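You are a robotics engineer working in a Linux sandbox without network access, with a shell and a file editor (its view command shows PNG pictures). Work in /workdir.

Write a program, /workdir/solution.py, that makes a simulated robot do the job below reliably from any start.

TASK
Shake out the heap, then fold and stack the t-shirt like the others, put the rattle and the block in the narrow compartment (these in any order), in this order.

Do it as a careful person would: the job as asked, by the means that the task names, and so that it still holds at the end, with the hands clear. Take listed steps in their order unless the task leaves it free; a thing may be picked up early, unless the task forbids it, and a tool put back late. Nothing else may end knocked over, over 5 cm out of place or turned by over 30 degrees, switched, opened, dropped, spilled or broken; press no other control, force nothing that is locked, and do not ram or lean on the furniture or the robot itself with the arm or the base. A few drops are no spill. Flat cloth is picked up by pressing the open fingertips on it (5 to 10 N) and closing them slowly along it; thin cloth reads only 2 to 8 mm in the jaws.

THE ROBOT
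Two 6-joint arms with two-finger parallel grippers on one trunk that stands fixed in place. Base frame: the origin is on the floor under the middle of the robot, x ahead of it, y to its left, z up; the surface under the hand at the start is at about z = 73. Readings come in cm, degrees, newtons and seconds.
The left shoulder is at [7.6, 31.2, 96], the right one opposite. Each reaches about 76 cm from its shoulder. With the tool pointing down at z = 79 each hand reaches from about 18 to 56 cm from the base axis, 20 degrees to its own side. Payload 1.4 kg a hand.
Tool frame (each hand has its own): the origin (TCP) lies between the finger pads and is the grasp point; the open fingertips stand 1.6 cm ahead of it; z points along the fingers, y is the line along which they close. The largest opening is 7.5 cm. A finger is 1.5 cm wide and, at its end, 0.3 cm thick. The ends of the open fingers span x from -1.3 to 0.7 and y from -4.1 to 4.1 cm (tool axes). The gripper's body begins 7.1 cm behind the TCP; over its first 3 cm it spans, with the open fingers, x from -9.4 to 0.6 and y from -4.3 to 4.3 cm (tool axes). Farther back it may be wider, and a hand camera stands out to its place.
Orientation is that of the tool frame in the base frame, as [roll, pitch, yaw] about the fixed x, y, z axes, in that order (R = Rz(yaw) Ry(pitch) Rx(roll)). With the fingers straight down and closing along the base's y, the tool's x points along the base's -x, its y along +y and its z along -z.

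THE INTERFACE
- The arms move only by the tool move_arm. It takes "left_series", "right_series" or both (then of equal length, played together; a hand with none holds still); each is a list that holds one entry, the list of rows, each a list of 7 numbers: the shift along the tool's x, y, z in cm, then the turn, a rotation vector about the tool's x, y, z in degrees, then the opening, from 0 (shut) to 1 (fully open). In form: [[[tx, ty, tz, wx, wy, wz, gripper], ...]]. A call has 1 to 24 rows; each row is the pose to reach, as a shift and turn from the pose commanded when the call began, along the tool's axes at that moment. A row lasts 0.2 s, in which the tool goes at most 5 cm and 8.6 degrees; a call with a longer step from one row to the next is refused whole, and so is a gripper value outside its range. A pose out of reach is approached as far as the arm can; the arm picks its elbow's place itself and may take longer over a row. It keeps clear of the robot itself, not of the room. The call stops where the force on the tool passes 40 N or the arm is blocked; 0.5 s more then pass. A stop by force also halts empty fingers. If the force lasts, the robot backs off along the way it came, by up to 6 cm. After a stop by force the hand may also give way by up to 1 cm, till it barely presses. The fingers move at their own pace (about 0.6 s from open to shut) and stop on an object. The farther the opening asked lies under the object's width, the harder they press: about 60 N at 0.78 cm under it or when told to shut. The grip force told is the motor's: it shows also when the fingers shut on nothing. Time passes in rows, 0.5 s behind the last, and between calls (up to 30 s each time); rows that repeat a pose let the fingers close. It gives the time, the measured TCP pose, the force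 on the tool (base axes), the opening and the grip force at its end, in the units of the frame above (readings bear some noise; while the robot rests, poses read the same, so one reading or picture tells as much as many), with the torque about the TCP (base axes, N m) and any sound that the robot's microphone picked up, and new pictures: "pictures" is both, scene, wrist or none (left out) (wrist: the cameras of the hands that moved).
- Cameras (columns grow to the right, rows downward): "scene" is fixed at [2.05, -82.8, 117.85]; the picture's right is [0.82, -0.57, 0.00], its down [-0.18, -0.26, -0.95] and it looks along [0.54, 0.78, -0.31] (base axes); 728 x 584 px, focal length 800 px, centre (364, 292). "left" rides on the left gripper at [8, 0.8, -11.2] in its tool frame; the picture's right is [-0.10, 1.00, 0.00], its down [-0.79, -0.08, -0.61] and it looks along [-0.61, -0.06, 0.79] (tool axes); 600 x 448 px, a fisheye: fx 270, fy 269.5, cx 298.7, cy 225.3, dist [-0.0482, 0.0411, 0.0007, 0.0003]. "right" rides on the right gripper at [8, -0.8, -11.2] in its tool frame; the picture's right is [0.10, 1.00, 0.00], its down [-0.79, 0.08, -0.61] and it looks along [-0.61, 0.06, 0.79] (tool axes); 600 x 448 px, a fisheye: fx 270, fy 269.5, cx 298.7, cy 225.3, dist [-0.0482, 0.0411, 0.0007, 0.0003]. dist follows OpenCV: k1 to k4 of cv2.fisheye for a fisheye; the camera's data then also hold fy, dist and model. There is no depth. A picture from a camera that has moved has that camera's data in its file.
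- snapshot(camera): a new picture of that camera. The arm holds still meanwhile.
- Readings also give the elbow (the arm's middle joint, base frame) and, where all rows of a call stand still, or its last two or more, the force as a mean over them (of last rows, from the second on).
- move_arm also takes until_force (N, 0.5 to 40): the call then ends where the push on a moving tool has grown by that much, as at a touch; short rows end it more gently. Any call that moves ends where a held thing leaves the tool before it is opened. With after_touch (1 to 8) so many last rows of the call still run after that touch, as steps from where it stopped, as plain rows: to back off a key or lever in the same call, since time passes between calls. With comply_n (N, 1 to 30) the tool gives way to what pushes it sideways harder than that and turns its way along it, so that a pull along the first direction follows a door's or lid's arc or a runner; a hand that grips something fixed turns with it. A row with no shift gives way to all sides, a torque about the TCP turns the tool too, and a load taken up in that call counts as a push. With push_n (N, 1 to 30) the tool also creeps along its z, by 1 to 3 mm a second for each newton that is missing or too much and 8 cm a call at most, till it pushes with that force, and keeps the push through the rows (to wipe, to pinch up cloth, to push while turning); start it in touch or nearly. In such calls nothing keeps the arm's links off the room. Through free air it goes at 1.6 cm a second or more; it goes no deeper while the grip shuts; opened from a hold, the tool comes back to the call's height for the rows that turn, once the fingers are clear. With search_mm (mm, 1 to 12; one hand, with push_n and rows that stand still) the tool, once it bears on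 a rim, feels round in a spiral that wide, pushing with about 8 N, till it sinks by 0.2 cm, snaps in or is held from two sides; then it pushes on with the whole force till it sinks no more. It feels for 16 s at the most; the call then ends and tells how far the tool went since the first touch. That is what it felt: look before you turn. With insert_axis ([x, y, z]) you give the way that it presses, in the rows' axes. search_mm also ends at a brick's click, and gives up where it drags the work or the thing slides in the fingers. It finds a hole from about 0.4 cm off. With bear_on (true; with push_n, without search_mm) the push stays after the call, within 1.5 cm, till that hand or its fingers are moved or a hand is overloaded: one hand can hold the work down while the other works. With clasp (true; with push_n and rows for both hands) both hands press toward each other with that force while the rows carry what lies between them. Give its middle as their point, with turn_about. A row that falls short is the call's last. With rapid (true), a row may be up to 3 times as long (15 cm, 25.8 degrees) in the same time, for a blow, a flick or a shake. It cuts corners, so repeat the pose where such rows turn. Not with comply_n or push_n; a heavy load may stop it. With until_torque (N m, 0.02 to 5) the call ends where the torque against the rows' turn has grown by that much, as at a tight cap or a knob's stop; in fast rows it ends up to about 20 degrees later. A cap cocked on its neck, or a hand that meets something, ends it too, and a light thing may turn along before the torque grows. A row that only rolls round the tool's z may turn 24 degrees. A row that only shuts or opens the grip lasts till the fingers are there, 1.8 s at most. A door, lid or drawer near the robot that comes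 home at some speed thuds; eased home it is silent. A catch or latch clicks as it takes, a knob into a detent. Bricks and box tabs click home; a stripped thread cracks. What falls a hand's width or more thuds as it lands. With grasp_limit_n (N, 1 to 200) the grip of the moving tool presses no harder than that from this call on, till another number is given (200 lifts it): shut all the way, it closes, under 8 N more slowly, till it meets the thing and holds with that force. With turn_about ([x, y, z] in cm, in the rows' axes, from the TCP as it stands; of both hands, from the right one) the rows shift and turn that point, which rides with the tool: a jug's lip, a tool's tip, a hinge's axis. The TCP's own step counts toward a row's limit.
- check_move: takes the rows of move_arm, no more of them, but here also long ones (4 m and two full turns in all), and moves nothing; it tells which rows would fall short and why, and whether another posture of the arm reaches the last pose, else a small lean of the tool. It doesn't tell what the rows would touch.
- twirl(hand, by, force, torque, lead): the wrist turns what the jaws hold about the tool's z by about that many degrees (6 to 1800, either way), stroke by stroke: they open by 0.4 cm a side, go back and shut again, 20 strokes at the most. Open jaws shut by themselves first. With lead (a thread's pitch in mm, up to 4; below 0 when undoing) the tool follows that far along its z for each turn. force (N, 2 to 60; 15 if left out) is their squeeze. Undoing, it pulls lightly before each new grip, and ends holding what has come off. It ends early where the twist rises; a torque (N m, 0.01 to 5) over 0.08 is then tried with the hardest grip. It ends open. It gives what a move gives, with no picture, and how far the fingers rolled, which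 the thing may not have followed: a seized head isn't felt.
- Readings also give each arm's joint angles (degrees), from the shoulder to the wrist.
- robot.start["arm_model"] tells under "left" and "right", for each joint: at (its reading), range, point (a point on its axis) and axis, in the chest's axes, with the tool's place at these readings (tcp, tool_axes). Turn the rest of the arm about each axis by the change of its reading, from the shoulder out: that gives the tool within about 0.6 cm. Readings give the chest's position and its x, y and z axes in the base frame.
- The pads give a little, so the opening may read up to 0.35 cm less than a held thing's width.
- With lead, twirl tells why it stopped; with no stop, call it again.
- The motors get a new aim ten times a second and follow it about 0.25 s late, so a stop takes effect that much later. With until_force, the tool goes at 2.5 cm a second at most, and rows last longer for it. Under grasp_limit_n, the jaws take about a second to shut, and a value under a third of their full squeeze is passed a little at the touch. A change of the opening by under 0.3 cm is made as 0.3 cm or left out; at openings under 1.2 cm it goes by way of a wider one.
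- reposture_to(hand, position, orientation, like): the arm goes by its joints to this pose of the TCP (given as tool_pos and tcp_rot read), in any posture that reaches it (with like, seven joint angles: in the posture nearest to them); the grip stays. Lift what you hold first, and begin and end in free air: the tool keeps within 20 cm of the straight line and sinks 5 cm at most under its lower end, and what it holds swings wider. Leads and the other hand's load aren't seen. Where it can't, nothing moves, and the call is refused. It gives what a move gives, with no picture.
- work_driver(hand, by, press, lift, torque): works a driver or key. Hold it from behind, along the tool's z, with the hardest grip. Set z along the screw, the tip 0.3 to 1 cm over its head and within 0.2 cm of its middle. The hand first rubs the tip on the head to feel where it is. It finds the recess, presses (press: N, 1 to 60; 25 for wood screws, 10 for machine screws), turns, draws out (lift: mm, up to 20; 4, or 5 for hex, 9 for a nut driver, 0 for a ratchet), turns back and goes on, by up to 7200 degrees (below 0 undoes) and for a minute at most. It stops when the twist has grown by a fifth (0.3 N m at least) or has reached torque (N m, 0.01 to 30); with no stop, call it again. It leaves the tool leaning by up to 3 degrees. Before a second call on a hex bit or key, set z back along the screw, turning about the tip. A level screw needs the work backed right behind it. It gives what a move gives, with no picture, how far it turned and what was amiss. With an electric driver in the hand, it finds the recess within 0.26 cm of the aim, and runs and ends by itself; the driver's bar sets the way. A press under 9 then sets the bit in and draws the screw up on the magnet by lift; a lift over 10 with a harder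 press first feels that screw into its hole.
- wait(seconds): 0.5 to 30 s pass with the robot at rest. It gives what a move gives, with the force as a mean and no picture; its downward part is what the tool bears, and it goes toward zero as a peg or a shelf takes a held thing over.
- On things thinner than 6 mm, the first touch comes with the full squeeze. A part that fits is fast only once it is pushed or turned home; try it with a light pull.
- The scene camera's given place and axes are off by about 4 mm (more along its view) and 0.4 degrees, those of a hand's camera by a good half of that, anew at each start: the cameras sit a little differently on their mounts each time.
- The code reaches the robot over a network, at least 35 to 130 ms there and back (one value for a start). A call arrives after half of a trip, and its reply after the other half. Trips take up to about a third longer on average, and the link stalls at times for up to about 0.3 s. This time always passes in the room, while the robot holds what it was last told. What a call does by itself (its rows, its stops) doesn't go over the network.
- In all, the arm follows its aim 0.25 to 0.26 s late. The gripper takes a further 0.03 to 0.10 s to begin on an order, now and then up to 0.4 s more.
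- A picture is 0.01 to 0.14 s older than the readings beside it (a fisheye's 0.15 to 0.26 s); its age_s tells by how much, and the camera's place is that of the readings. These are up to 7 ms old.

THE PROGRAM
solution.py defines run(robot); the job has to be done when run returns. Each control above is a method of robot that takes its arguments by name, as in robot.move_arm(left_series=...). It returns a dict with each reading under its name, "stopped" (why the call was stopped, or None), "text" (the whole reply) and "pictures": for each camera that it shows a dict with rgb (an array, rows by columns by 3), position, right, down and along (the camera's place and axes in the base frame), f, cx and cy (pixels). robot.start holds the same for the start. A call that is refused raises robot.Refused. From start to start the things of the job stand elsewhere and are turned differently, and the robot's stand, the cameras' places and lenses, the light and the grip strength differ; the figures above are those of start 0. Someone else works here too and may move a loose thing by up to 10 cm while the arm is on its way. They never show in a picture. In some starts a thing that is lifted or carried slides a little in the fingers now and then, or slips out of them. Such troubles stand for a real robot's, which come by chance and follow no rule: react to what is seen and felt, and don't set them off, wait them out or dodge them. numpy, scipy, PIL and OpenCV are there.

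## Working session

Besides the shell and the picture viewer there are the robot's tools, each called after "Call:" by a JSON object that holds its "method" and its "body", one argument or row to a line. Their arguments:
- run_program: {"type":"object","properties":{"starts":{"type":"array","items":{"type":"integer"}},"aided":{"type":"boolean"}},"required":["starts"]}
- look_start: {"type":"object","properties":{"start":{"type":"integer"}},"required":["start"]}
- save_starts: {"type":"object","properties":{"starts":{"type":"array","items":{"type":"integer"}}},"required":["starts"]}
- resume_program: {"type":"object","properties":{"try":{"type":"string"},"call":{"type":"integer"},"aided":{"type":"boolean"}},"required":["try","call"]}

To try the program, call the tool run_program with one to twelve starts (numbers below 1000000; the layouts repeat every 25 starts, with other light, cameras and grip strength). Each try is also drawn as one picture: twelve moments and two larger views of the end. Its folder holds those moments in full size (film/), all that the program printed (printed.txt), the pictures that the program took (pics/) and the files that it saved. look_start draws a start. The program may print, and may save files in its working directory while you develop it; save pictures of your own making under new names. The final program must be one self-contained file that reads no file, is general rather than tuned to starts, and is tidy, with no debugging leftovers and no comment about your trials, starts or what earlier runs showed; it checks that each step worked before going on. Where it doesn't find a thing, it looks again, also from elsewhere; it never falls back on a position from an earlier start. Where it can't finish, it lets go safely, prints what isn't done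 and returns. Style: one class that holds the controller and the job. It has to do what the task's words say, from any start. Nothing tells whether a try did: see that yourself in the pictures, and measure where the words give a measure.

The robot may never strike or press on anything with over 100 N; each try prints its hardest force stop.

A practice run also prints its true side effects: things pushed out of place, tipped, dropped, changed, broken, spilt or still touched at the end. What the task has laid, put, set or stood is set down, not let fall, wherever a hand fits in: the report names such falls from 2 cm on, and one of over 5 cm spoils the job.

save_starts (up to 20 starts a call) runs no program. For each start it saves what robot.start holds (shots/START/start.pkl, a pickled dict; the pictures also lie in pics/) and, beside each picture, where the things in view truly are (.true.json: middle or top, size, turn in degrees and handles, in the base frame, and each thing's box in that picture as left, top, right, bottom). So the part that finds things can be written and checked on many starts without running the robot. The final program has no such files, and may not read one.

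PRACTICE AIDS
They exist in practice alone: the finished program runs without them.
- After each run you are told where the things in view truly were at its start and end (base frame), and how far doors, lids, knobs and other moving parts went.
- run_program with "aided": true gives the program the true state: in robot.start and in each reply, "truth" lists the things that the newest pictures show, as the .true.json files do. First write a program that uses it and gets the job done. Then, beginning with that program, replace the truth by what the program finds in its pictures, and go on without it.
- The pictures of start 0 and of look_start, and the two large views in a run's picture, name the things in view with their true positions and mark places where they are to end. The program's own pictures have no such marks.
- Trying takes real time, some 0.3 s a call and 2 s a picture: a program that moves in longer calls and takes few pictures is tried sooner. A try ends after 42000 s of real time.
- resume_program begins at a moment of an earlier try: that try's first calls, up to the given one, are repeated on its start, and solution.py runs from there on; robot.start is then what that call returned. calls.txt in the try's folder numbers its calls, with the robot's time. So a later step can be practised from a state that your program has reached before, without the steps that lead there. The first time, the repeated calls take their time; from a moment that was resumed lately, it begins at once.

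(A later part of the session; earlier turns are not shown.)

```bash
cd /workdir/dev; cat s/p1.py
```

```text
"""Shake out, fold and stack a baby t-shirt, then put a rattle and a block in the tray.

Lengths are in cm and angles in degrees, in the base frame. A hand's pose is the
point between its fingertips together with the rotation matrix of its tool frame.
"""
from contextlib import suppress
from types import SimpleNamespace

import cv2
import numpy as np
from scipy.optimize import least_squares
from scipy.spatial.transform import Rotation

HANDS = ("left", "right")
SIDE = {"left": 1, "right": -1}
OTHER = {"left": "right", "right": "left"}
UP = np.array([0, 0, 1.0])
FAR = 999 * UP
DOWN = np.diag([-1.0, 1.0, -1.0])

# The robot. Points on a hand are given in tool axes, from its fingertips.
ROOT = {hand: np.array([6.0, 30.0 * SIDE[hand], 96.0]) for hand in HANDS}
JOINT_LOW = np.array([-145.0, -85, 5, -85, -84, -115])
JOINT_HIGH = np.array([145.0, 115, 170, 85, 84, 115])
FRICTION = np.array([0.12, 0.29, 0.16, 0.23, 0.2, 0.17])
TCP = np.array([0.3, 0, -1.6])
WRIST = np.array([-4.1, 0, -18.23])
FINGER_BALLS = np.array([[-2, 2.8, -5], [-2, -2.8, -5]])
HAND_BALLS = np.array([*FINGER_BALLS, [-8.1, 2.5, -8.9], [-8.1, -2.5, -8.9], [-4.1, 3.2, -10.6], [-4.1, -3.2, -10.6],
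                       [-4.1, 0, -14.1], [-4.1, 0, -18.6], [8.8, 0, -13.4]])
CAMERA_BALL = len(HAND_BALLS) - 1
BALL_RADII = np.array([1.8, 1.8, 1.3, 1.3, 2.2, 2.2, 3.2, 3.5, 1.5, 3.7, 4.5, 5, 5, 5, 5])
BEAM = (np.array([4.0, 0, 83]), np.eye(3), np.array([12.0, 44, 3]))
BEAM_OUTLINE = (BEAM[0], np.array([1.0, 0, 0]), 2 * BEAM[2])
JAWS = 7.5
NO_ROOM = 450

# The things. Flat sizes are (depth away from the robot, width).
TABLE_Z, RIM_Z, PILE_Z = 73.0, 75.6, 77.4
TABLE_SIZE = np.array([52.0, 120.0])
TRAY_SIZE = np.array([34.5, 25.0])
PILE_SIZE = np.array([19.9, 18.0])
PILE_IN_TRAY, COMPARTMENT_IN_TRAY = -4.9, 12.9
MIDDLE_Z = {"rattle": 74.6, "block": 74.9, "heap": 75.0, "pile": PILE_Z}
TOYS = {"rattle": SimpleNamespace(size=np.array([11.4, 3.8, 3.3]), opening=0.55, grip_z=73.4, width=1.2, place=3.9),
        "block": SimpleNamespace(size=np.array([3.8, 3.8, 3.8]), opening=0.9, grip_z=74.0, width=3.8, place=-6.4)}
HALF_SHIRT = np.array([(4.8, 0), (14.6, 0), (14.6, 8), (14.6, 16), (20, 22.8), (23, 29), (13, 35), (4.8, 38.5)])
SHIRT = np.vstack([HALF_SHIRT, HALF_SHIRT[::-1] * [-1, 1]])
COLLAR_OUTLINE = np.array([(0, 0.2), (2, 0.4), (3.5, 0.9), (4.5, 1.4), (5.5, 1.0), (7, 0.1)])
STROKES = [SimpleNamespace(start=(-2.8, 10), end=(-5, 39), z=74.05, opens=[(-6, 34.5), (-11, 31)]),
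           SimpleNamespace(start=(-2, 15), end=(21, 33.5), z=74.38, opens=[(11, 31), (17, 27)]),
           SimpleNamespace(start=(2, 21.5), end=(6.5, 38), z=74.05, opens=[(6, 34.5)]),
           SimpleNamespace(start=(0, 17), end=(-21, 33.5), z=74.38, opens=[(-16, 26)])]

# The plan view on which pictures are measured.
CELLS_PER_CM = 4
GRID = np.stack(np.meshgrid(np.arange(-40, 120, 1 / CELLS_PER_CM), np.arange(-120, 100, 1 / CELLS_PER_CM),
                            [0], indexing="ij"), -1)[:, :, 0].astype(np.float32)


def unit(v):
    return v / (np.linalg.norm(v, axis=-1, keepdims=True) + 1e-12)


def length(v):
    """Horizontal length."""
    return np.hypot(v[..., 0], v[..., 1])


def azimuth(v):
    return np.degrees(np.arctan2(v[..., 1], v[..., 0]))


def toward(angle):
    """Horizontal unit vector with this azimuth."""
    angle = np.radians(angle)
    return np.stack([np.cos(angle), np.sin(angle), 0 * angle], -1)


def left_of(v):
    return np.cross(UP, v)


def at(point, z):
    """The same point at another height."""
    return point * np.array([1, 1, 0]) + z * UP


def nearer(point, middle, radius):
    """The point, drawn level toward a middle till it lies within a radius of it."""
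    return point - unit(at(point - middle, 0)) * max(0, length(point - middle) - radius)


def wrap(angle, period=360):
    """An angle brought between plus and minus half a period."""
    return (angle + period / 2) % period - period / 2


def turn(axes, *angles):
    """Rotation matrices for turns about fixed axes, one after the other."""
    angles = np.stack(np.broadcast_arrays(*angles), -1)
    turns = Rotation.from_euler(axes, angles.reshape(-1, len(axes)), degrees=True)
    return turns.as_matrix().reshape(*angles.shape[:-1], 3, 3)


def about(vector):
    return Rotation.from_rotvec(vector, degrees=True).as_matrix()


def rotation_vector(matrix):
    return Rotation.from_matrix(matrix).as_rotvec(degrees=True)


def tool(yaw, lean, spin=0):
    """Fingers down, spun about themselves, then leaning toward the azimuth yaw."""
    return turn("zyz", spin, -np.asarray(lean), yaw) @ DOWN


def combinations(*choices):
    """All combinations of the choices, as one array for each of them."""
    return [axis.ravel() for axis in np.meshgrid(*choices, indexing="ij")]


def spot(frame, right, ahead, z=TABLE_Z):
    """A point given in a flat frame, which is a pair of origin and direction ahead."""
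    origin, along = frame
    return at(origin + np.asarray(ahead)[..., None] * along - np.asarray(right)[..., None] * left_of(along), z)


def within(frame, points):
    """How far points lie to the right and ahead in a flat frame."""
    origin, along = frame
    return (origin - points) @ left_of(along), (points - origin) @ along


def ring(middle, radius):
    """Eight points on a level circle."""
    return middle + radius * toward(np.arange(0, 360, 45))


def corners(middle, along, size):
    """Corners of a flat rectangle, in order round it."""
    return np.array([middle + (along * i * size[0] + left_of(along) * j * size[1]) / 2
                     for i, j in ((1, 1), (1, -1), (-1, -1), (-1, 1))])


def perimeter(polygon, count):
    """About so many points round a polygon."""
    return np.concatenate(np.linspace(polygon, np.roll(polygon, 1, 0), count // len(polygon), endpoint=False))


def outside(points, middle, along, size):
    """How far points lie outside a flat rectangle; negative inside it."""
    x = np.abs(((points - middle) * along).sum(-1)) - size[0] / 2
    y = np.abs(((points - middle) * left_of(along)).sum(-1)) - size[1] / 2
    return np.hypot(np.maximum(x, 0), np.maximum(y, 0)) + np.minimum(np.maximum(x, y), 0)


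def overlap(one, other):
    """How far two flat rectangles (middle, direction, size) reach into each other; negative if they are apart."""
    axes = np.broadcast_arrays(one[1], left_of(one[1]), other[1], left_of(other[1]))
    halves = np.r_[one[2][:2], other[2][:2]] / 2
    return np.min([sum(half * np.abs((side * axis).sum(-1)) for side, half in zip(axes, halves))
                   - np.abs(((one[0] - other[0]) * axis).sum(-1)) for axis in axes], 0)


def farthest(points, direction, band=0.5):
    """The middle of a shape's outermost end in a direction."""
    direction = unit(direction)
    reach = points @ direction
    middle = points[reach > reach.max() - band].mean(0)
    return middle + direction * (reach.max() - middle @ direction)


def strain(margins):
    """A cost that grows fast as any of the margins, in cm, runs out."""
    return np.exp(-np.array(margins) / 2).sum(0)


def hover(tips, rots):
    """Where a hand waits before a grip, with the thing in its camera's view."""
    return tips - 6 * rots[..., 2] + 4 * UP


def forward(q):
    """Pose of an ideal arm's hand, from the arm's root."""
    q2, q3, q4 = np.radians(np.cumsum(q[1:4]) - [0, 90, 180])
    out = 2 + 26.4 * np.sin(q2) + 24.5 * np.cos(q3) + 6 * np.sin(q3) - 7.4 * np.sin(q4)
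    up = 26.4 * np.cos(q2) - 24.5 * np.sin(q3) + 6 * np.cos(q3) - 7.4 * np.cos(q4)
    rot = turn("yz", np.degrees(q4), q[0]) @ turn("zx", q[5], q[4]) @ DOWN
    return toward(q[0]) * out + UP * up - rot @ WRIST, rot


def inverse(tips, rots):
    """Joint angles of an ideal arm for a stack of poses, and whether the arm is long enough."""
    wrist = tips + rots @ WRIST
    yaw = np.arctan2(wrist[:, 1], wrist[:, 0])
    c, s, m = np.cos(yaw)[:, None], np.sin(yaw)[:, None], rots @ DOWN
    out, side, up = c * m[:, 0] + s * m[:, 1], c * m[:, 1] - s * m[:, 0], m[:, 2]
    pitch = np.arctan2(out[:, 2], up[:, 2])
    roll, spin = np.arcsin(np.clip(-side[:, 2], -1, 1)), np.arctan2(side[:, 0], side[:, 1])
    r, z = length(wrist) - 2 + 7.4 * np.sin(pitch), wrist[:, 2] + 7.4 * np.cos(pitch)
    upper, lower = 26.4, np.hypot(24.5, 6)
    stretch = (r * r + z * z - upper ** 2 - lower ** 2) / (2 * upper * lower)
    bend = np.arccos(np.clip(stretch, -1, 1))
    q2 = np.arctan2(r, z) - np.arctan2(lower * np.sin(bend), upper + lower * np.cos(bend))
    q3 = bend + np.arctan2(6, 24.5)
    q = np.degrees(np.stack([yaw, q2, q3, wrap(pitch - q2 - q3 + np.pi, 2 * np.pi), roll, spin], 1))
    return q, (np.abs(stretch) < 0.945) & (length(wrist) > 11)


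def sag(q):
    """How far the joints give under the arm's weight, which their readings don't show."""
    q = np.radians(q.T)
    return np.array([0 * q[0], 0.7 * np.sin(q[1]), 0 * q[2], np.sin(q[1] + q[2] + q[3]),
                     -0.6 * np.sin(q[4]), 0 * q[5]]).T


def arm_balls(tips, rots, q):
    """Middles of the balls that cover a hand and its forearm, from the arm's root."""
    out, q2 = toward(q[:, 0]), np.radians(q[:, 1:2])
    pitch = np.radians(q[:, 1:4].sum(1, keepdims=True) - 180)
    wrist = tips + rots @ WRIST
    joint = wrist + 7.4 * (np.sin(pitch) * out + np.cos(pitch) * UP)
    motor = wrist + 5.3 * (np.cos(pitch) * out - np.sin(pitch) * UP)
    elbow = (2 + 26.4 * np.sin(q2)) * out + 26.4 * np.cos(q2) * UP
    hand = np.atleast_2d(tips)[:, None] + HAND_BALLS @ rots.transpose(0, 2, 1)
    arm = np.stack([motor, joint, (2 * joint + elbow) / 3, (joint + 2 * elbow) / 3, elbow, 0.6 * elbow], 1)
    return np.concatenate([hand, arm], 1)


def arms_gap(balls, others):
    """The least gap between two arms' balls."""
    squares = ((balls ** 2).sum(-1)[..., None] + (others ** 2).sum(-1)[..., None, :]
               - 2 * balls @ np.swapaxes(others, -1, -2))
    return (np.sqrt(np.abs(squares)) - BALL_RADII[:, None] - BALL_RADII).min((-2, -1))


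def lens(picture, angle):
    """Distance from a picture's centre, in focal lengths, at which a ray at this angle (rad) lands."""
    if "dist" not in picture:
        return np.tan(np.minimum(angle, 1.4))
    return angle * np.polyval([*picture["dist"][::-1], 1], angle * angle)


def to_pixels(picture, rays):
    """Where rays, given in a camera's axes, land in its picture."""
    off = length(rays) + 1e-9
    scale = picture["f"] * lens(picture, np.arctan2(off, rays[..., 2])) / off
    return (rays[..., :2] * scale[..., None] + [picture["cx"], picture["cy"]]).astype(np.float32)


def to_rays(picture, pixels):
    """The rays, in a camera's axes, that land on these pixels."""
    off = (pixels - np.array([picture["cx"], picture["cy"]])) / picture["f"]
    angles = np.linspace(0, 1.4, 200)
    angle = np.interp(length(off), lens(picture, angles), angles)[..., None]
    return np.concatenate([unit(off) * np.sin(angle), np.cos(angle)], -1)


def commonest(values, low, high):
    """The value between low and high around which most values lie."""
    counts, edges = np.histogram(values, 60, (low, high))
    return edges[np.convolve(counts, np.hanning(9), "same").argmax():][:2].mean()


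def morph(mask, operation, radius):
    disc = cv2.getStructuringElement(cv2.MORPH_ELLIPSE, (2 * radius + 1,) * 2)
    return cv2.morphologyEx(mask.astype(np.uint8), operation, disc) > 0


def outlines(mask):
    """The outlines of a mask's patches, the largest first."""
    found = cv2.findContours(mask.astype(np.uint8), cv2.RETR_EXTERNAL, cv2.CHAIN_APPROX_NONE)[0]
    return [outline[:, 0] for outline in sorted(found, key=cv2.contourArea, reverse=True)]


def filled(shape, patches):
    return cv2.drawContours(np.zeros(shape, np.uint8), patches, -1, 1, -1) > 0


def grown(seeds, mask):
    """The patches of a mask that hold a seed."""
    labels = cv2.connectedComponents(mask.astype(np.uint8))[1]
    return mask & np.isin(labels, labels[seeds & mask])


def centroid(outline):
    """Middle and area of a flat outline."""
    moments = cv2.moments(outline[:, :2].astype(np.float32))
    area = moments["m00"] + 1e-9
    return np.array([moments["m10"] / area, moments["m01"] / area, outline[0, 2]]), area


def fit_rectangle(evidence, size, around, angles):
    """Middle and direction of the rectangle, near a point, across whose edges evidence falls off most."""
    steps = np.arange(-0.85 * max(size), 0.85 * max(size), 1 / CELLS_PER_CM)
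    near = np.hypot(steps, steps[:, None]) < 0.3 * max(size)
    fits = []
    for angle in angles:
        along, across = toward(angle), toward(angle + 90)
        first = (around + steps[0] * (along + across) - GRID[0, 0]) * CELLS_PER_CM
        turned = cv2.warpAffine(evidence.astype(np.float32), np.c_[across, along, first][1::-1],
                                (len(steps),) * 2, flags=cv2.INTER_LINEAR | cv2.WARP_INVERSE_MAP)
        inner, exact, outer = (cv2.boxFilter(turned, -1, [int(side * CELLS_PER_CM) | 1 for side in size[::-1] + more],
                                             normalize=False, borderType=cv2.BORDER_CONSTANT) for more in (-6, 0, 6))
        score = cv2.GaussianBlur(2.05 * exact - inner - outer, (0, 0), 2) * near
        i, j = np.unravel_index(score.argmax(), score.shape)
        fits.append((score[i, j], at(around, 0) + steps[i] * along + steps[j] * across, along))
    return max(fits, key=lambda fit: fit[0])[1:]


class GiftPacker:
    """The controller and the job.

    A step that finds it has failed raises RuntimeError. Measuring a shape that isn't there raises
    ValueError or IndexError, which count as failures of the step in the same way.
    """

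    def __init__(self, robot):
        self.robot = robot
        self.troubles = RuntimeError, ValueError, IndexError, robot.Refused
        self.reading = robot.start
        self.aim = {hand: self.read_pose(hand) for hand in HANDS}
        self.aim_in_doubt = False
        self.opening = {hand: min(1.0, self.width(hand) / JAWS) for hand in HANDS}
        self.joint_error = {hand: np.zeros(6) for hand in HANDS}
        self.root = dict(ROOT)
        self.mount = {hand: self.camera_mount(hand) for hand in HANDS}
        self.glare = dict.fromkeys(HANDS, 0.0)
        self.table = None
        self.tray = None
        self.home = None
        self.heap = None
        self.toys = {}
        self.stacked = False
        self.deviations = turn("zxy", *combinations(range(-90, 91, 15), range(-45, 46, 15), range(-98, 43, 7)))

    # ---- The arms ----

    def read_pose(self, hand):
        """A hand's pose as the motors tell it."""
        rot = turn("xyz", *self.reading[hand + "_tcp_rot"])
        return self.reading[hand + "_tool_pos"] - rot @ TCP, rot

    def width(self, hand):
        return self.reading[hand + "_grip_width"]

    def joints(self, hand, measured=False):
        """The joint readings for a hand's commanded pose, or for its measured one."""
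        tip, rot = self.read_pose(hand) if measured else self.aim[hand]
        return inverse(tip - ROOT[hand], rot[None])[0][0]
< truncated lines 353-367 >
...[hand] - sag(true_q)
        balls = self.root[hand] + arm_balls(tips - self.root[hand], rots, true_q)
        gap = balls[..., 2] - TABLE_Z - 0.5
        from_shoulder = np.linalg.norm(balls[:, CAMERA_BALL] - ROOT[hand], axis=1) - 11
        gap[:, CAMERA_BALL] = np.minimum(gap[:, CAMERA_BALL], from_shoulder)
        boxes = [(*BEAM, 3.8)]
        if self.table is not None:
            gap = np.minimum(gap, self.from_wall(balls) - 1.0)
        if self.tray is not None:
            axes = turn("z", azimuth(self.tray[1]))
            boxes += [(spot(self.tray, 0, 0), axes, [*TRAY_SIZE / 2, 3.5], 0.7),
                      (spot(self.tray, 0, PILE_IN_TRAY), axes, [*PILE_SIZE / 2, 4.5 + 3.5 * self.stacked], 0.7)]
        boxes += [(middle, turn("z", azimuth(along)), TOYS[name].size / 2, 0.7)
                  for name, (middle, along) in self.toys.items()]
        for middle, axes, half, margin in boxes:
            beyond = np.maximum(np.abs((balls - middle) @ axes) - half, 0)
            gap = np.minimum(gap, np.linalg.norm(beyond, axis=2) - margin)
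        reached &= np.all((q >= JOINT_LOW) & (q <= JOINT_HIGH), 1)
        return q, balls, np.where(reached, (gap - BALL_RADII)[:, len(FINGER_BALLS):].min(1), -99.0)

    def from_wall(self, points):
        """How far points lie in front of the wall behind the table."""
        return (self.table[0] - points) @ self.table[1] + TABLE_SIZE[0] / 2

    def balls(self, hand):
        """The balls that cover an arm as it stands."""
        tip, rot = self.pose(hand)
        return self.room(hand, tip, rot[None])[1][0]

    def postures(self, hand, poses, others):
        """Joint readings and balls along poses, whose rotations may bend to stay in reach and clear."""
        last, total, trail = self.joints(hand)[None], np.zeros(1), []
        for (tip, rot), other in zip(poses, others):
            heading = turn("z", azimuth(tip - ROOT[hand]))
            rots = heading @ self.deviations @ (heading.T @ rot)
            q, balls, gap = self.room(hand, tip, rots)
            if gap.max() < -1.5:
                raise RuntimeError(f"the {hand} arm has no room at {np.round(tip)}")
            off = 3 - np.einsum("nij,ij->n", rots, rot)
            cost = off + 100 * np.minimum(gap, 0) ** 2 + np.minimum(arms_gap(balls, other) - 4, 0) ** 2 * 5
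            if len(trail) == len(poses) - 1:
                cost += 20 * off + 20 * (off > 1e-6)
            best = np.argsort(cost)[:200]
            moves = total + 4 * (np.radians(q[best, None] - last) ** 2).sum(2)
            trail.append((q[best], balls[best], moves.argmin(1)))
            last, total = q[best], moves.min(1) + cost[best]
        choice, chosen = total.argmin(), []
        for q, balls, before in reversed(trail):
            chosen.insert(0, (q[choice], balls[choice]))
            choice = before[choice]
        return [np.array(column) for column in zip(*chosen)]

    def send(self, rows, **options):
        """Command each hand's list of poses, as they are read. Returns whether all were reached."""
        count = len(next(iter(rows.values())))
        for first in range(0, count, 24):
            series = {}
            for hand, poses in rows.items():
                tip0, rot0 = self.aim[hand]
                series[hand + "_series"] = [[
                    np.r_[rot0.T @ (tip + rot @ TCP - tip0) - TCP, rotation_vector(rot0.T @ rot),
                          self.opening[hand]].tolist() for tip, rot in poses[first:first + 24]]]
            self.reading = self.robot.move_arm(**series, **options)
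            short = {key.split()[0]: str(note) for key, note in self.reading.items() if "out of reach" in key}
            cut = self.reading["stopped"] or any("short by 0.0 cm" not in note for note in short.values())
            for hand, poses in rows.items():
                (tip, rot), read = poses[first:first + 24][-1], self.read_pose(hand)
                kept = read[1] if hand in short else rot
                self.aim[hand] = read if cut else (tip + (rot - kept) @ TCP, kept)
            self.aim_in_doubt |= bool(cut or short)
            if self.reading["stopped"]:
                self.aim = {hand: self.read_pose(hand) for hand in HANDS}
                raise RuntimeError(f"a move was stopped: {self.reading['stopped']}")
            if cut:
                return False
        return True

    def drive(self, courses, step, swivel=8.0):
        """Go through joint readings, ahead of the joints' friction, by at most step cm and swivel degrees a row."""
        courses = {hand: np.vstack([self.joints(hand), q]) for hand, q in courses.items()}
        marks = np.arange(len(next(iter(courses.values()))))
        for q in courses.values():
            q[1:-1] += FRICTION * np.tanh(q[2:] - q[1:-1])

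        def poses(hand, times):
            between = np.array([np.interp(times, marks, joint) for joint in courses[hand].T]).T
            heights = np.interp(times, marks, [forward(q)[0][2] for q in courses[hand]])
            return [(ROOT[hand] + at(tip, z), rot) for (tip, rot), z in zip(map(forward, between), heights)]

        times, need = np.linspace(0, marks[-1], 6 * marks[-1] + 1), 1e-6
        for hand in courses:
            tips, rots = map(np.array, zip(*poses(hand, times)))
            swivels = rotation_vector(rots[1:] @ rots[:-1].transpose(0, 2, 1))
            need = np.maximum(need, np.linalg.norm([np.diff(tips, axis=0) / step, swivels / swivel], axis=2).max(0))
        rows = np.r_[0, np.cumsum(need)]
        times = np.interp(np.linspace(0, rows[-1], int(np.ceil(rows[-1])) + 1)[1:], rows, times)
        if not self.send({hand: poses(hand, times) for hand in courses}):
            if swivel < 3:
                raise RuntimeError("an arm could not follow its way")
            nearest = sum(np.abs(q - self.joints(hand)).sum(1) for hand, q in courses.items()).argmin()
            self.drive({hand: q[min(nearest + 1, marks[-1]):] for hand, q in courses.items()}, step * 0.6, swivel * 0.6)

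    def trace(self, stations, step=4.5):
        """Move in straight lines through stations, each a dict of the hands' true poses."""
        last = {hand: self.pose(hand) for hand in stations[0]}
        dense = {hand: [] for hand in last}
        for station in stations:
            changes = {hand: (tip - last[hand][0], rotation_vector(rot @ last[hand][1].T))
                       for hand, (tip, rot) in station.items()}
            count = 1 + int(max(np.linalg.norm([shift / 7, swivel / 25], axis=1).max()
                                for shift, swivel in changes.values()))
            for hand, (shift, swivel) in changes.items():
                dense[hand] += [(self.within_reach(hand, last[hand][0] + shift * t), about(swivel * t) @ last[hand][1])
                                for t in np.arange(1, count + 1) / count]
            last = station
        order = sorted(dense, key=lambda hand: -max(length(tip - ROOT[hand]) for tip, _ in dense[hand]))
        others = [self.balls(OTHER[order[0]]) + FAR * (len(order) - 1)] * len(dense[order[0]])
        courses = {}
        for hand in order + order[:len(order) - 1]:
            courses[hand], others = self.postures(hand, dense[hand], others)
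        self.drive(courses, step)

    def within_reach(self, hand, tip, margin=2):
        """The nearest point that the hand gets to, with a margin to the wall."""
        if self.table is not None:
            tip = tip - self.table[1] * max(0, margin - self.from_wall(tip))
        return nearer(tip, self.root[hand], np.interp(tip[2], [74, 90, 105, 115], [72.5, 76, 76, 73.5]))

    def ground(self, point, radius=0):
        """Height of the table, or of the pile if that lies within a radius of the point."""
        if self.tray is None or outside(point, *self.pile(), PILE_SIZE) > radius:
            return TABLE_Z
        return PILE_Z + 3 * self.stacked

    def pile(self):
        """The flat frame of the pile in the tray."""
        return spot(self.tray, 0, PILE_IN_TRAY), self.tray[1]

    def route(self, ends, lead, height):
        """Close stations between joint readings, over what lies between. With a lead, that side's hand goes first."""
        count = 3 * (1 + int((1 + abs(lead)) * max(np.abs(b - a).max() for a, b in ends.values()) / 18))
        stations = [{} for _ in range(count)]
        for hand, (a, b) in ends.items():
            start, end = self.pose(hand, a)[0], self.pose(hand, b)[0]
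            clear = min(height, min(start[2], end[2]) + length(end - start))
            times = (1 + abs(lead)) * np.arange(1, count + 1) / count + min(0, lead * SIDE[hand])
            for station, t in zip(stations, np.clip(times, 0, 1)):
                tip, rot = self.pose(hand, a + (b - a) * t)
                if 0 < t < 1:
                    tip = self.within_reach(hand, at(tip, max(tip[2], clear, self.ground(tip, 12) + 5)), 8)
                station[hand] = tip, rot
        return stations

    def apart(self, station):
        """The gap between the arms at a station; a hand that it doesn't name stays where it is."""
        poses = {hand: station.get(hand) or self.pose(hand) for hand in HANDS}
        return arms_gap(*(self.room(hand, tip, rot[None])[1][0] for hand, (tip, rot) in poses.items()))

    def travel(self, goals, height=91):
        """Go to poses in free air, joint by joint, with the timing that keeps the arms apart."""
        ends = {hand: (self.joints(hand), self.postures(hand, [goal], [self.balls(hand) + FAR])[0][0])
                for hand, goal in goals.items()}
        routes = []
        for lead in (0, 0.5, -0.5, 1, -1) if len(goals) == 2 else (0,):
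            stations = self.route(ends, lead, height)
            routes.append((min(map(self.apart, stations)), stations[2::3]))
            if routes[-1][0] > min(8, self.apart({}), self.apart(stations[-1])) - 0.5:
                break
        self.trace(max(routes, key=lambda route: route[0])[1])
        if self.aim_in_doubt and any([self.regain(hand) for hand in goals]):
            self.trace([goals])

    def regain(self, hand):
        """If a free hand isn't where it was sent, as may happen after a cut move, count on from where it is."""
        (tip, rot), read = self.aim[hand], self.read_pose(hand)
        astray = np.linalg.norm(read[0] - tip) > 1 or np.linalg.norm(rotation_vector(read[1] @ rot.T)) > 2
        if astray:
            self.aim[hand] = read
        return astray

    def ease(self, hand):
        """Back an arm away from whatever it has come too close to."""
        for _ in range(4):
            q = self.joints(hand) + np.stack(combinations(*[(0, -5, 5)] * 4, [0], [0]), 1)
            tips, rots = map(np.array, zip(*(self.pose(hand, joints) for joints in q)))
            _, balls, gap = self.room(hand, tips, rots)
            score = (np.minimum(arms_gap(balls, self.balls(OTHER[hand])), 7) + np.minimum(gap, 0.5)
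                     + np.minimum(tips[:, 2] - tips[0, 2], 0) - 0.05 * np.linalg.norm(tips - tips[0], axis=1))
            if score.argmax() == 0:
                break
            self.drive({hand: q[[score.argmax()]]}, 2.5)

    def reach(self, goals):
        """Travel to goals, with a hand that has none out of the way."""
        idle = [hand for hand in HANDS
                if hand not in goals and np.linalg.norm(self.pose(hand)[0] - self.rest(hand)[0]) > 5]
        if goals or idle:
            self.travel({**goals, **{hand: self.rest(hand) for hand in idle}})

    @staticmethod
    def rest(hand):
        """The pose in which a hand waits out of the way."""
        return ROOT[hand] + 22 * toward(25 * SIDE[hand]) + 7 * UP, tool(25 * SIDE[hand], 20)

    def shift(self, hands, *offsets, step=4.0):
        """Move hands through offsets from where they are, as far as possible without turning them."""
        poses = {hand: self.pose(hand) for hand in hands}
        self.trace([{hand: (tip + offset, rot) for hand, (tip, rot) in poses.items()} for offset in offsets], step)

    def jaws(self, hands, opening):
        """Open or shut the jaws where the hands stand."""
        self.opening.update({hand: opening for hand in hands})
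        self.send({hand: [self.aim[hand]] for hand in hands})

    def settle(self, tips):
        """Make up for the soft joints, so that the fingertips rest where they should."""
        self.trace([{hand: (self.pose(hand)[0] + np.clip(tip - self.measured(hand), -1.2, 1.2), self.pose(hand)[1])
                     for hand, tip in tips.items()}])

    def crowding(self, hand, points, rots):
        """For each rotation, a cost that rises with a twisted wrist and with lack of room at the points."""
        rooms = [self.room(hand, point, rots) for point in points]
        return 0.1 * np.abs(rooms[0][0][:, 5]) - 100 * np.minimum(np.min([gap for _, _, gap in rooms], 0), 0)

    def choose(self, options):
        """Given each hand's (points, rotations, costs), the best rotations with the arms apart, and their cost."""
        costs, rots, balls = [], [], []
        for hand, (points, candidates, cost) in options.items():
            cost = cost + self.crowding(hand, points, candidates)
            best = np.argsort(cost)[np.unique(np.geomspace(1, max(1, np.sum(cost < 400)), 200).astype(int)) - 1]
            costs.append(cost[best])
            rots.append(candidates[best])
            balls.append([self.room(hand, point[best] if point.ndim > 1 else point, candidates[best])[1]
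                          for point in points])
        total = costs[0]
        if len(options) == 2:
            gap = np.min([arms_gap(mine[:, None], other) for mine, other in zip(*balls)], 0)
            total = costs[0][:, None] + costs[1] + 20 * np.maximum(4.5 - gap, 0) ** 2
        chosen = np.unravel_index(total.argmin(), total.shape)
        return {hand: candidates[i] for hand, candidates, i in zip(options, rots, chosen)}, total.min()

    def bent(self, hand, points, rot, hinge):
        """Options for a hand that holds cloth: near a rotation, turning about the hinge rather than twisting it."""
        heading = turn("z", azimuth(points[0] - ROOT[hand]))
        turns = heading @ self.deviations @ heading.T
        twist = np.degrees(np.arccos(np.clip(turns @ hinge @ hinge, -1, 1)))
        return points, turns @ rot, twist ** 2 / 50 + 0.3 * np.linalg.norm(rotation_vector(turns), axis=1)

    @staticmethod
    def level(point, closing, slack, lean, outward=0 * UP):
        """Options for jaws that close level, about along the azimuth closing, with their middle outward of a point."""
        side, off, leans = combinations((90, -90), range(-slack, slack + 1, 5), range(-30, 51, 4))
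        rots = tool(closing + side + off, leans)
        tips = point + rots[:, :, 1] * (rots[:, :, 1] @ outward)[:, None]
        cost = 0.5 * np.abs(leans - lean) + 10 * np.maximum(leans - 42, 0) + 60 * (off / max(slack, 1)) ** 2
        return [tips, tips + 7.3 * UP], rots, cost
```

```bash
cd /workdir/dev; cat s/p2.py
```

```text
    # ---- Seeing ----

    def camera_mount(self, hand):
        """The place and axes of a hand's camera, in tool axes."""
        picture, (tip, rot) = self.reading["pictures"][hand], self.read_pose(hand)
        return (picture["position"] - tip) @ rot, np.array([picture[key] for key in ("right", "down", "along")]) @ rot

    def camera(self, view):
        """The true place and axes of the camera that took a view."""
        (eye, axes), (tip, rot) = self.mount[view.hand], self.pose(view.hand, view.joints)
        return tip + rot @ eye, axes @ rot.T

    def on_plane(self, view, pixels, z):
        """The points at height z that pixels of a view show."""
        eye, axes = self.camera(view)
        rays = to_rays(view.picture, pixels) @ axes
        return eye + rays * (z - eye[2]) / np.minimum(rays[..., 2:], -1e-3)

    def from_above(self, view, z, *masks):
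        """Masks of a picture on the plan view, for things at height z."""
        eye, axes = self.camera(view)
        pixels = to_pixels(view.picture, (GRID + np.float32(z * UP - eye)) @ np.float32(axes.T))
        return [cv2.remap(mask.astype(np.float32), pixels, None, cv2.INTER_LINEAR) > 0.5 for mask in masks]

    def unhidden(self, view, pixels):
        """The part of a picture in which neither the hand nor the robot's beam is in the way."""
        free = np.ones(pixels.shape[:2], np.uint8)
        eye, axes = self.mount[view.hand]
        free[length(pixels - [view.picture["cx"], view.picture["cy"]]) > 290] = 0
        free[296:, 100:500] = 0
        for side in (1, -1):
            finger = np.array([[x, side * (self.width(view.hand) / 2 + y), z]
                               for xs, ys, z in (((-1.2, 1.2), (-0.3, 0.7), 0.3), ((-9.3, 1.1), (-0.3, 3), -8.7))
                               for x in xs for y in ys])
            cv2.fillConvexPoly(free, cv2.convexHull(np.int32(to_pixels(view.picture, (finger - eye) @ axes.T))), 0)
        for z in (80, 83, 86):
            if z < self.camera(view)[0][2]:
                free[outside(self.on_plane(view, pixels, z), *BEAM_OUTLINE) < 1] = 0
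        return free > 0

    def interpret(self, hand, picture):
        """Sort a picture's pixels by their colour against that of the table, which is grey."""
        view = SimpleNamespace(hand=hand, picture=picture, joints=self.joints(hand, measured=True))
        pixels = np.dstack(np.indices(picture["rgb"].shape[:2])[::-1])
        ground = self.on_plane(view, pixels, TABLE_Z)
        view.seen = self.unhidden(view, pixels)
        zone = view.seen & (length(ground) < 72 if self.table is None else outside(ground, *self.table, TABLE_SIZE) < 0)
        zone = zone if zone.sum() > 500 else view.seen
        logs = np.log(cv2.GaussianBlur(picture["rgb"].astype(np.float32), (0, 0), 1.0) + 6)
        light, red, blue = logs[..., 1], logs[..., 0] - logs[..., 1], logs[..., 2] - logs[..., 1]
        green = -0.62 * red - 0.38 * blue
        clipped = logs > np.log(250)
        lit = zone & (light > np.percentile(light[zone], 95) - 0.9) & ~clipped.all(2)
        grey = lit & (np.abs(green - commonest(green[lit & (red - blue < 0.3)], -0.12, 0.075)) < 0.02)
        grey = grey & (red - blue < np.percentile((red - blue)[grey], 15) + 0.06) if grey.any() else zone
        view.glare = max(0, abs(np.exp(np.median(light[grey])) - 127) - 63) + 300 * clipped.all(2)[zone].mean()
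        light, red, blue, green = (channel - np.median(channel[grey]) for channel in (light, red, blue, green))
        bright = view.seen & (light > -1.6)
        view.table = view.seen & (np.abs(red) < 0.06) & (np.abs(blue) < 0.06) & (np.abs(light + 0.15) < 0.5)
        view.warm = red - blue > 0.035
        cool = (red < -0.02) & (blue < 0.1)
        likely = cool & (green > 0.07) | clipped[..., 1] & (red < -0.035)
        paled = green > np.interp(light - np.percentile(light[zone], 99), [-0.16, -0.04], [0.07, 0.015])
        view.cloth = grown(likely & ~clipped[..., 0], bright & (likely | cool & paled & ~clipped[..., 0]))
        view.blue = bright & (blue - red > 0.45) & (blue > 0.1)
        view.red = bright & (red > 0.3) & (red + blue > 0.05)
        view.reddish = bright & (red > 0.11)
        view.wood = bright & (red > 0.08) & (blue < -0.17) & ~view.red
        view.pink = bright & (red > 0.11) & (red + blue > 0.03) & (light > -0.6)
        return view

    def look(self, hands):
        """Fresh views from resting hands; the best of a few where they are badly exposed."""
        views = {hand: [] for hand in hands}
        for _ in range(3):
            self.send({hand: [self.aim[hand]] for hand in hands}, pictures="wrist")
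            for hand in hands:
                views[hand].append(self.interpret(hand, self.reading["pictures"][hand]))
                self.glare[hand] += 0.3 * (views[hand][-1].glare - self.glare[hand])
            best = [min(views[hand], key=lambda view: view.glare) for hand in hands]
            if all(view.glare < 20 for view in best):
                break
        return best

    def viewpoint(self, hand, points):
        """The cost and pose of a hand's steepest and closest free view of a polygon."""
        points = perimeter(points, 32)
        picture, (eye, axes) = self.robot.start["pictures"][hand], self.mount[hand]
        middle = (points.max(0) + points.min(0)) / 2
        heading = azimuth(middle - ROOT[hand])
        back, height, roll, spin = combinations(range(-16, 57, 8), range(20, 57, 4),
                                                range(-24, 25, 12), range(-120, 121, 15))
        eyes = middle - back[:, None] * toward(heading) + height[:, None] * UP
        slant = np.degrees(np.arctan2(back, height))
        rots = turn("z", heading) @ turn("xzy", roll, spin, -slant) @ DOWN @ turn("y", 16)
        tips = eyes - rots @ eye
        q, _, gap = self.room(hand, tips, rots)
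        blocked = (gap < 1) | (self.from_wall(tips) < 4) | (tips[:, 2] < 88) | (q[:, 2] < 42)
        x, y = (to_pixels(picture, (points - eyes[:, None]) @ rots @ axes.T) - [picture["cx"], picture["cy"]]).T
        spare = np.min([y + 220, 285 - np.hypot(x, y), np.clip(1.7 * np.abs(x) - 85, -47, 70) - y], (0, 1))
        cost = (np.maximum(20 - spare, 0) + 30 * np.abs(back) / height + 0.3 * height
                + 0.1 * np.abs(roll) + 0.04 * np.abs(spin) + 1e3 * blocked)
        return cost.min(), (tips[cost.argmin()], rots[cost.argmin()])

    def view_of(self, points, hands=HANDS):
        """Look at a polygon with the hand that sees it best."""
        options = {hand: self.viewpoint(hand, points) for hand in hands}
        hand = min(hands, key=lambda hand: options[hand][0] + 0.7 * self.glare[hand])
        self.opening[hand] = 0.0
        self.reach({hand: options[hand][1]})
        return self.look([hand])[0]

    def survey(self, sweep=0):
        """Views over all that lies before the robot; another sweep looks from other places."""
        views = []
        self.opening = dict.fromkeys(HANDS, 0.0)
        for stop in (((10, 20), (35, 25)), ((-15, 30), (-5, 25)), ((-40, 25), (-35, 5))):
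            self.travel({hand: (ROOT[hand] + 23 * toward(heading - 12 * sweep) + (12 - 4 * sweep) * UP,
                                tool(heading - 12 * sweep, lean, 25 * sweep))
                         for hand, (heading, lean) in zip(HANDS, stop)})
            views += self.look(HANDS)
        return views

    def patches(self, view, mask, z, ground=None):
        """Outlines, at height z, of the patches that are wholly in view and lie on the given ground."""
        found = []
        for outline in outlines(mask)[:8]:
            patch = filled(mask.shape, [cv2.convexHull(outline)])
            around = morph(patch, cv2.MORPH_DILATE, 7) & ~morph(patch, cv2.MORPH_DILATE, 3)
            inside = outline.min() > 1 and np.all(outline.max(0) < np.array(mask.shape[::-1]) - 2)
            whole = inside and len(outline) > 12 and view.seen[morph(patch, cv2.MORPH_DILATE, 2)].all()
            if whole and (ground is None or ground[around].mean() > 0.35):
                found.append(self.on_plane(view, outline, z))
        return [outline for outline in found if self.table is None
                or outside(outline.mean(0), *self.table, TABLE_SIZE) < 2]

    def see_rattle(self, view, ground):
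        """Middle and direction of the rattle, whose ends are two blue knobs."""
        knobs = map(centroid, self.patches(view, morph(view.blue, cv2.MORPH_CLOSE, 1), MIDDLE_Z["rattle"], ground))
        knobs = [middle for middle, area in knobs if 4 < area < 60]
        pairs = [(a, b) for i, a in enumerate(knobs) for b in knobs[:i] if 5.5 < length(a - b) < 11.5]
        return next((((a + b) / 2, unit(a - b)) for a, b in pairs), None)

    def see_block(self, view, ground):
        """Middle and direction of the block: what its outline covers at both its foot and its top."""
        eye, z = self.camera(view)[0], MIDDLE_Z["block"]
        blurred = self.patches(view, morph(grown(view.red, view.reddish), cv2.MORPH_CLOSE, 3), z, view.table)
        for outline in blurred + self.patches(view, morph(view.red, cv2.MORPH_CLOSE, 3), z, ground):
            foot, top = (cv2.convexHull(np.float32(outline + (eye - outline) * rise / (eye[2] - z))[:, :2].copy())
                         for rise in (-1.8, 1.8))
            area, square = cv2.intersectConvexConvex(foot, top)
            if 7 < area < 30:
                _, sides, angle = cv2.minAreaRect(square)
                if max(sides) < 1.7 * min(sides):
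                    rays = unit(outline - eye)
                    ray = rays.max(0) + rays.min(0)
                    return eye + ray * (z - eye[2]) / ray[2], toward(angle)
        return None

    def see_toys(self, view, ground):
        """The middles and directions of the toys that a view shows."""
        found = {"rattle": self.see_rattle(view, ground), "block": self.see_block(view, ground)}
        return {name: toy for name, toy in found.items() if toy is not None}

    def landmarks(self, view):
        """The middles of the things that a view shows whole."""
        found = {name: toy[0] for name, toy in self.see_toys(view, view.table).items()}
        for name, mask in (("heap", view.cloth), ("pile", view.pink)):
            for middle, area in map(centroid, self.patches(view, morph(mask, cv2.MORPH_OPEN, 1), MIDDLE_Z[name])[:2]):
                if 180 < area < 520:
                    found[name] = middle
        return {name: middle for name, middle in found.items() if length(middle) < 110}

    def calibrate(self, views):
        """Find the joints' offsets that make all views agree on where the things lie."""
        sights = []
        for view in views:
            eye, axes = self.camera(view)
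            sights.append({name: (middle, axes @ unit(middle - eye)) for name, middle in self.landmarks(view).items()})
        names = sorted({name for sight in sights for name in sight})
        guesses = [np.median([sight[name][0] for sight in sights if name in sight], 0) for name in names]
        usual = np.array([0.0, 45, 75, 60, 0, 0])
        spread = np.r_[[0.5, 0.7, 0.9, 2.7, 1.2, 2.0, 0.35, 0.3, 0.25] * 2, [20] * 2 * len(names)]

        def misfit(scaled):
            x = scaled * spread
            for hand, errors in zip(HANDS, (x[:9], x[9:18])):
                self.joint_error[hand] = errors[:6]
                usual_tip = forward(usual + errors[:6] + sag(usual))[0]
                self.root[hand] = ROOT[hand] + errors[6:] + forward(usual)[0] - usual_tip
            shifts = x[18:].reshape(-1, 2)
            places = {name: guess + np.r_[shift, 0] for name, guess, shift in zip(names, guesses, shifts)}
            misses = [scaled]
            for view, sight in zip(views, sights):
                eye, axes = self.camera(view)
                for name, (_, ray) in sight.items():
                    miss = np.degrees(axes @ unit(places[name] - eye) - ray) / (0.25 if name in TOYS else 0.5)
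                    misses.append(miss / (1 + miss @ miss / 9) ** 0.4)
            return np.concatenate(misses)

        misfit(least_squares(misfit, np.zeros(len(spread)), ftol=1e-4, max_nfev=40).x)
        return dict(zip(names, guesses))

    def see_table(self, views, around):
        """Middle of the table and the direction of the wall behind it."""
        top = seen = 0
        for view in views:
            masks = self.from_above(view, TABLE_Z, view.table & ~view.warm | view.cloth | view.blue, view.seen)
            top, seen = top + masks[0], seen + masks[1]
        evidence = (2 * top - seen) / np.maximum(seen, 1.5)
        rough = azimuth(fit_rectangle(evidence, TABLE_SIZE, around, range(-84, 85, 4))[1])
        return fit_rectangle(evidence, TABLE_SIZE, around, rough + np.arange(-3, 3.1, 0.5))

    def see_tray(self, views):
        """Middle of the tray and the direction of its narrow compartment, or None."""
        evidence = wood = pile = 0
        for view in views:
            body = morph(view.wood | view.pink | view.red, cv2.MORPH_OPEN, 1)
            foot, bare_foot = self.from_above(view, TABLE_Z, body, view.table)
            top, bare_top, wooden, soft = self.from_above(view, RIM_Z, body, view.table,
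                                                          view.wood, view.pink | view.cloth)
            evidence = evidence + 1.0 * (foot & top) - 1.0 * (bare_foot | bare_top)
            wood, pile = wood | wooden, pile | soft
        solid = morph((evidence > 0) & (outside(GRID, *self.table, TABLE_SIZE) < -0.5), cv2.MORPH_CLOSE, 3)
        body = filled(solid.shape, [cv2.convexHull(outline) for outline in outlines(solid)[:1]])
        wood, pile = GRID[body & (wood > 0)], GRID[body & (pile > 0)]
        if min(len(wood), len(pile)) < 40 * CELLS_PER_CM ** 2:
            return None
        evidence = np.where(body & (evidence >= 0), 1.0, -1.0 * (evidence < 0) * ~morph(body, cv2.MORPH_ERODE, 8))
        rough = azimuth(wood.mean(0) - pile.mean(0))
        rough = azimuth(fit_rectangle(evidence, TRAY_SIZE, GRID[body].mean(0), rough + np.arange(-60, 61, 5))[1])
        return fit_rectangle(evidence, TRAY_SIZE, GRID[body].mean(0), rough + np.arange(-4, 4.1, 0.5))

    def see_cloth(self, area, z, hands=HANDS):
        """The points of the plan view that the shirt covers, taking its edges to lie at height z."""
        for _ in range(3):
            view = self.view_of(area, hands)
            mask, seen = self.from_above(view, z, view.cloth, view.seen)
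            parts = outlines(morph(mask & (outside(GRID, *self.table, TABLE_SIZE) < 2), cv2.MORPH_OPEN, 1))
            parts = [part for part in parts if cv2.contourArea(part) > 0.15 * cv2.contourArea(parts[0])]
            mask = filled(mask.shape, parts)
            found = mask.sum() > 120 * CELLS_PER_CM ** 2
            if found and seen[morph(mask, cv2.MORPH_DILATE, 1)].all():
                break
            area = 1.25 * (area - area.mean(0)) + at((GRID[mask] if found else area).mean(0), z)
        if not found:
            raise RuntimeError("the shirt is not in view")
        return GRID[mask].astype(float)

    def see_pile(self, view):
        """Middle and direction of the pile's top shirt, or of its place in the tray where glare hides it."""
        expected = self.pile()
        pink, seen = self.from_above(view, PILE_Z, view.pink, view.seen)
        evidence = (2.0 * pink - seen) * (outside(GRID, *expected, PILE_SIZE) < 6)
        if np.count_nonzero(evidence > 0) < 265 * CELLS_PER_CM ** 2:
            return expected
        body = fit_rectangle(evidence, PILE_SIZE - 1, expected[0], azimuth(expected[1]) + np.arange(-8, 9, 1))
        return spot(body, 0, 0.4), body[1]

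    def note_toys(self, views):
        """Remember where the toys lie on the table, each from the steepest view of it."""
        sights = [(length(toy[0] - self.camera(view)[0]), name, toy)
                  for view in views for name, toy in self.see_toys(view, view.table).items()]
        self.toys.update({name: toy for _, name, toy in sorted(sights, key=lambda sight: -sight[0])})

    def take_stock(self):
        """Calibrate the arms and find the table, the heap, the tray and the toys."""
        views = []
        for sweep in (0, 1, -1):
            views += self.survey(sweep)
            things = self.calibrate(views)
            if "heap" in things:
                self.table = self.see_table(views, things["heap"])
                self.tray = self.see_tray(views)
                self.note_toys(views)
            if self.tray is not None and len(self.toys) == len(TOYS):
                break
        if self.tray is None:
            raise RuntimeError("the heap or the tray was not found")
        close = self.view_of(at(corners(*self.tray, TRAY_SIZE + 6), RIM_Z), ["right"])
        views += [close] + [self.view_of(ring(things["heap"], 16), [hand]) for hand in HANDS[::-1]]
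        self.heap = self.calibrate(views).get("heap", things["heap"])
        self.table = self.see_table(views, self.heap)
        self.home = self.tray = self.see_tray([close]) or self.see_tray(views) or self.tray
        self.note_toys(views)
```

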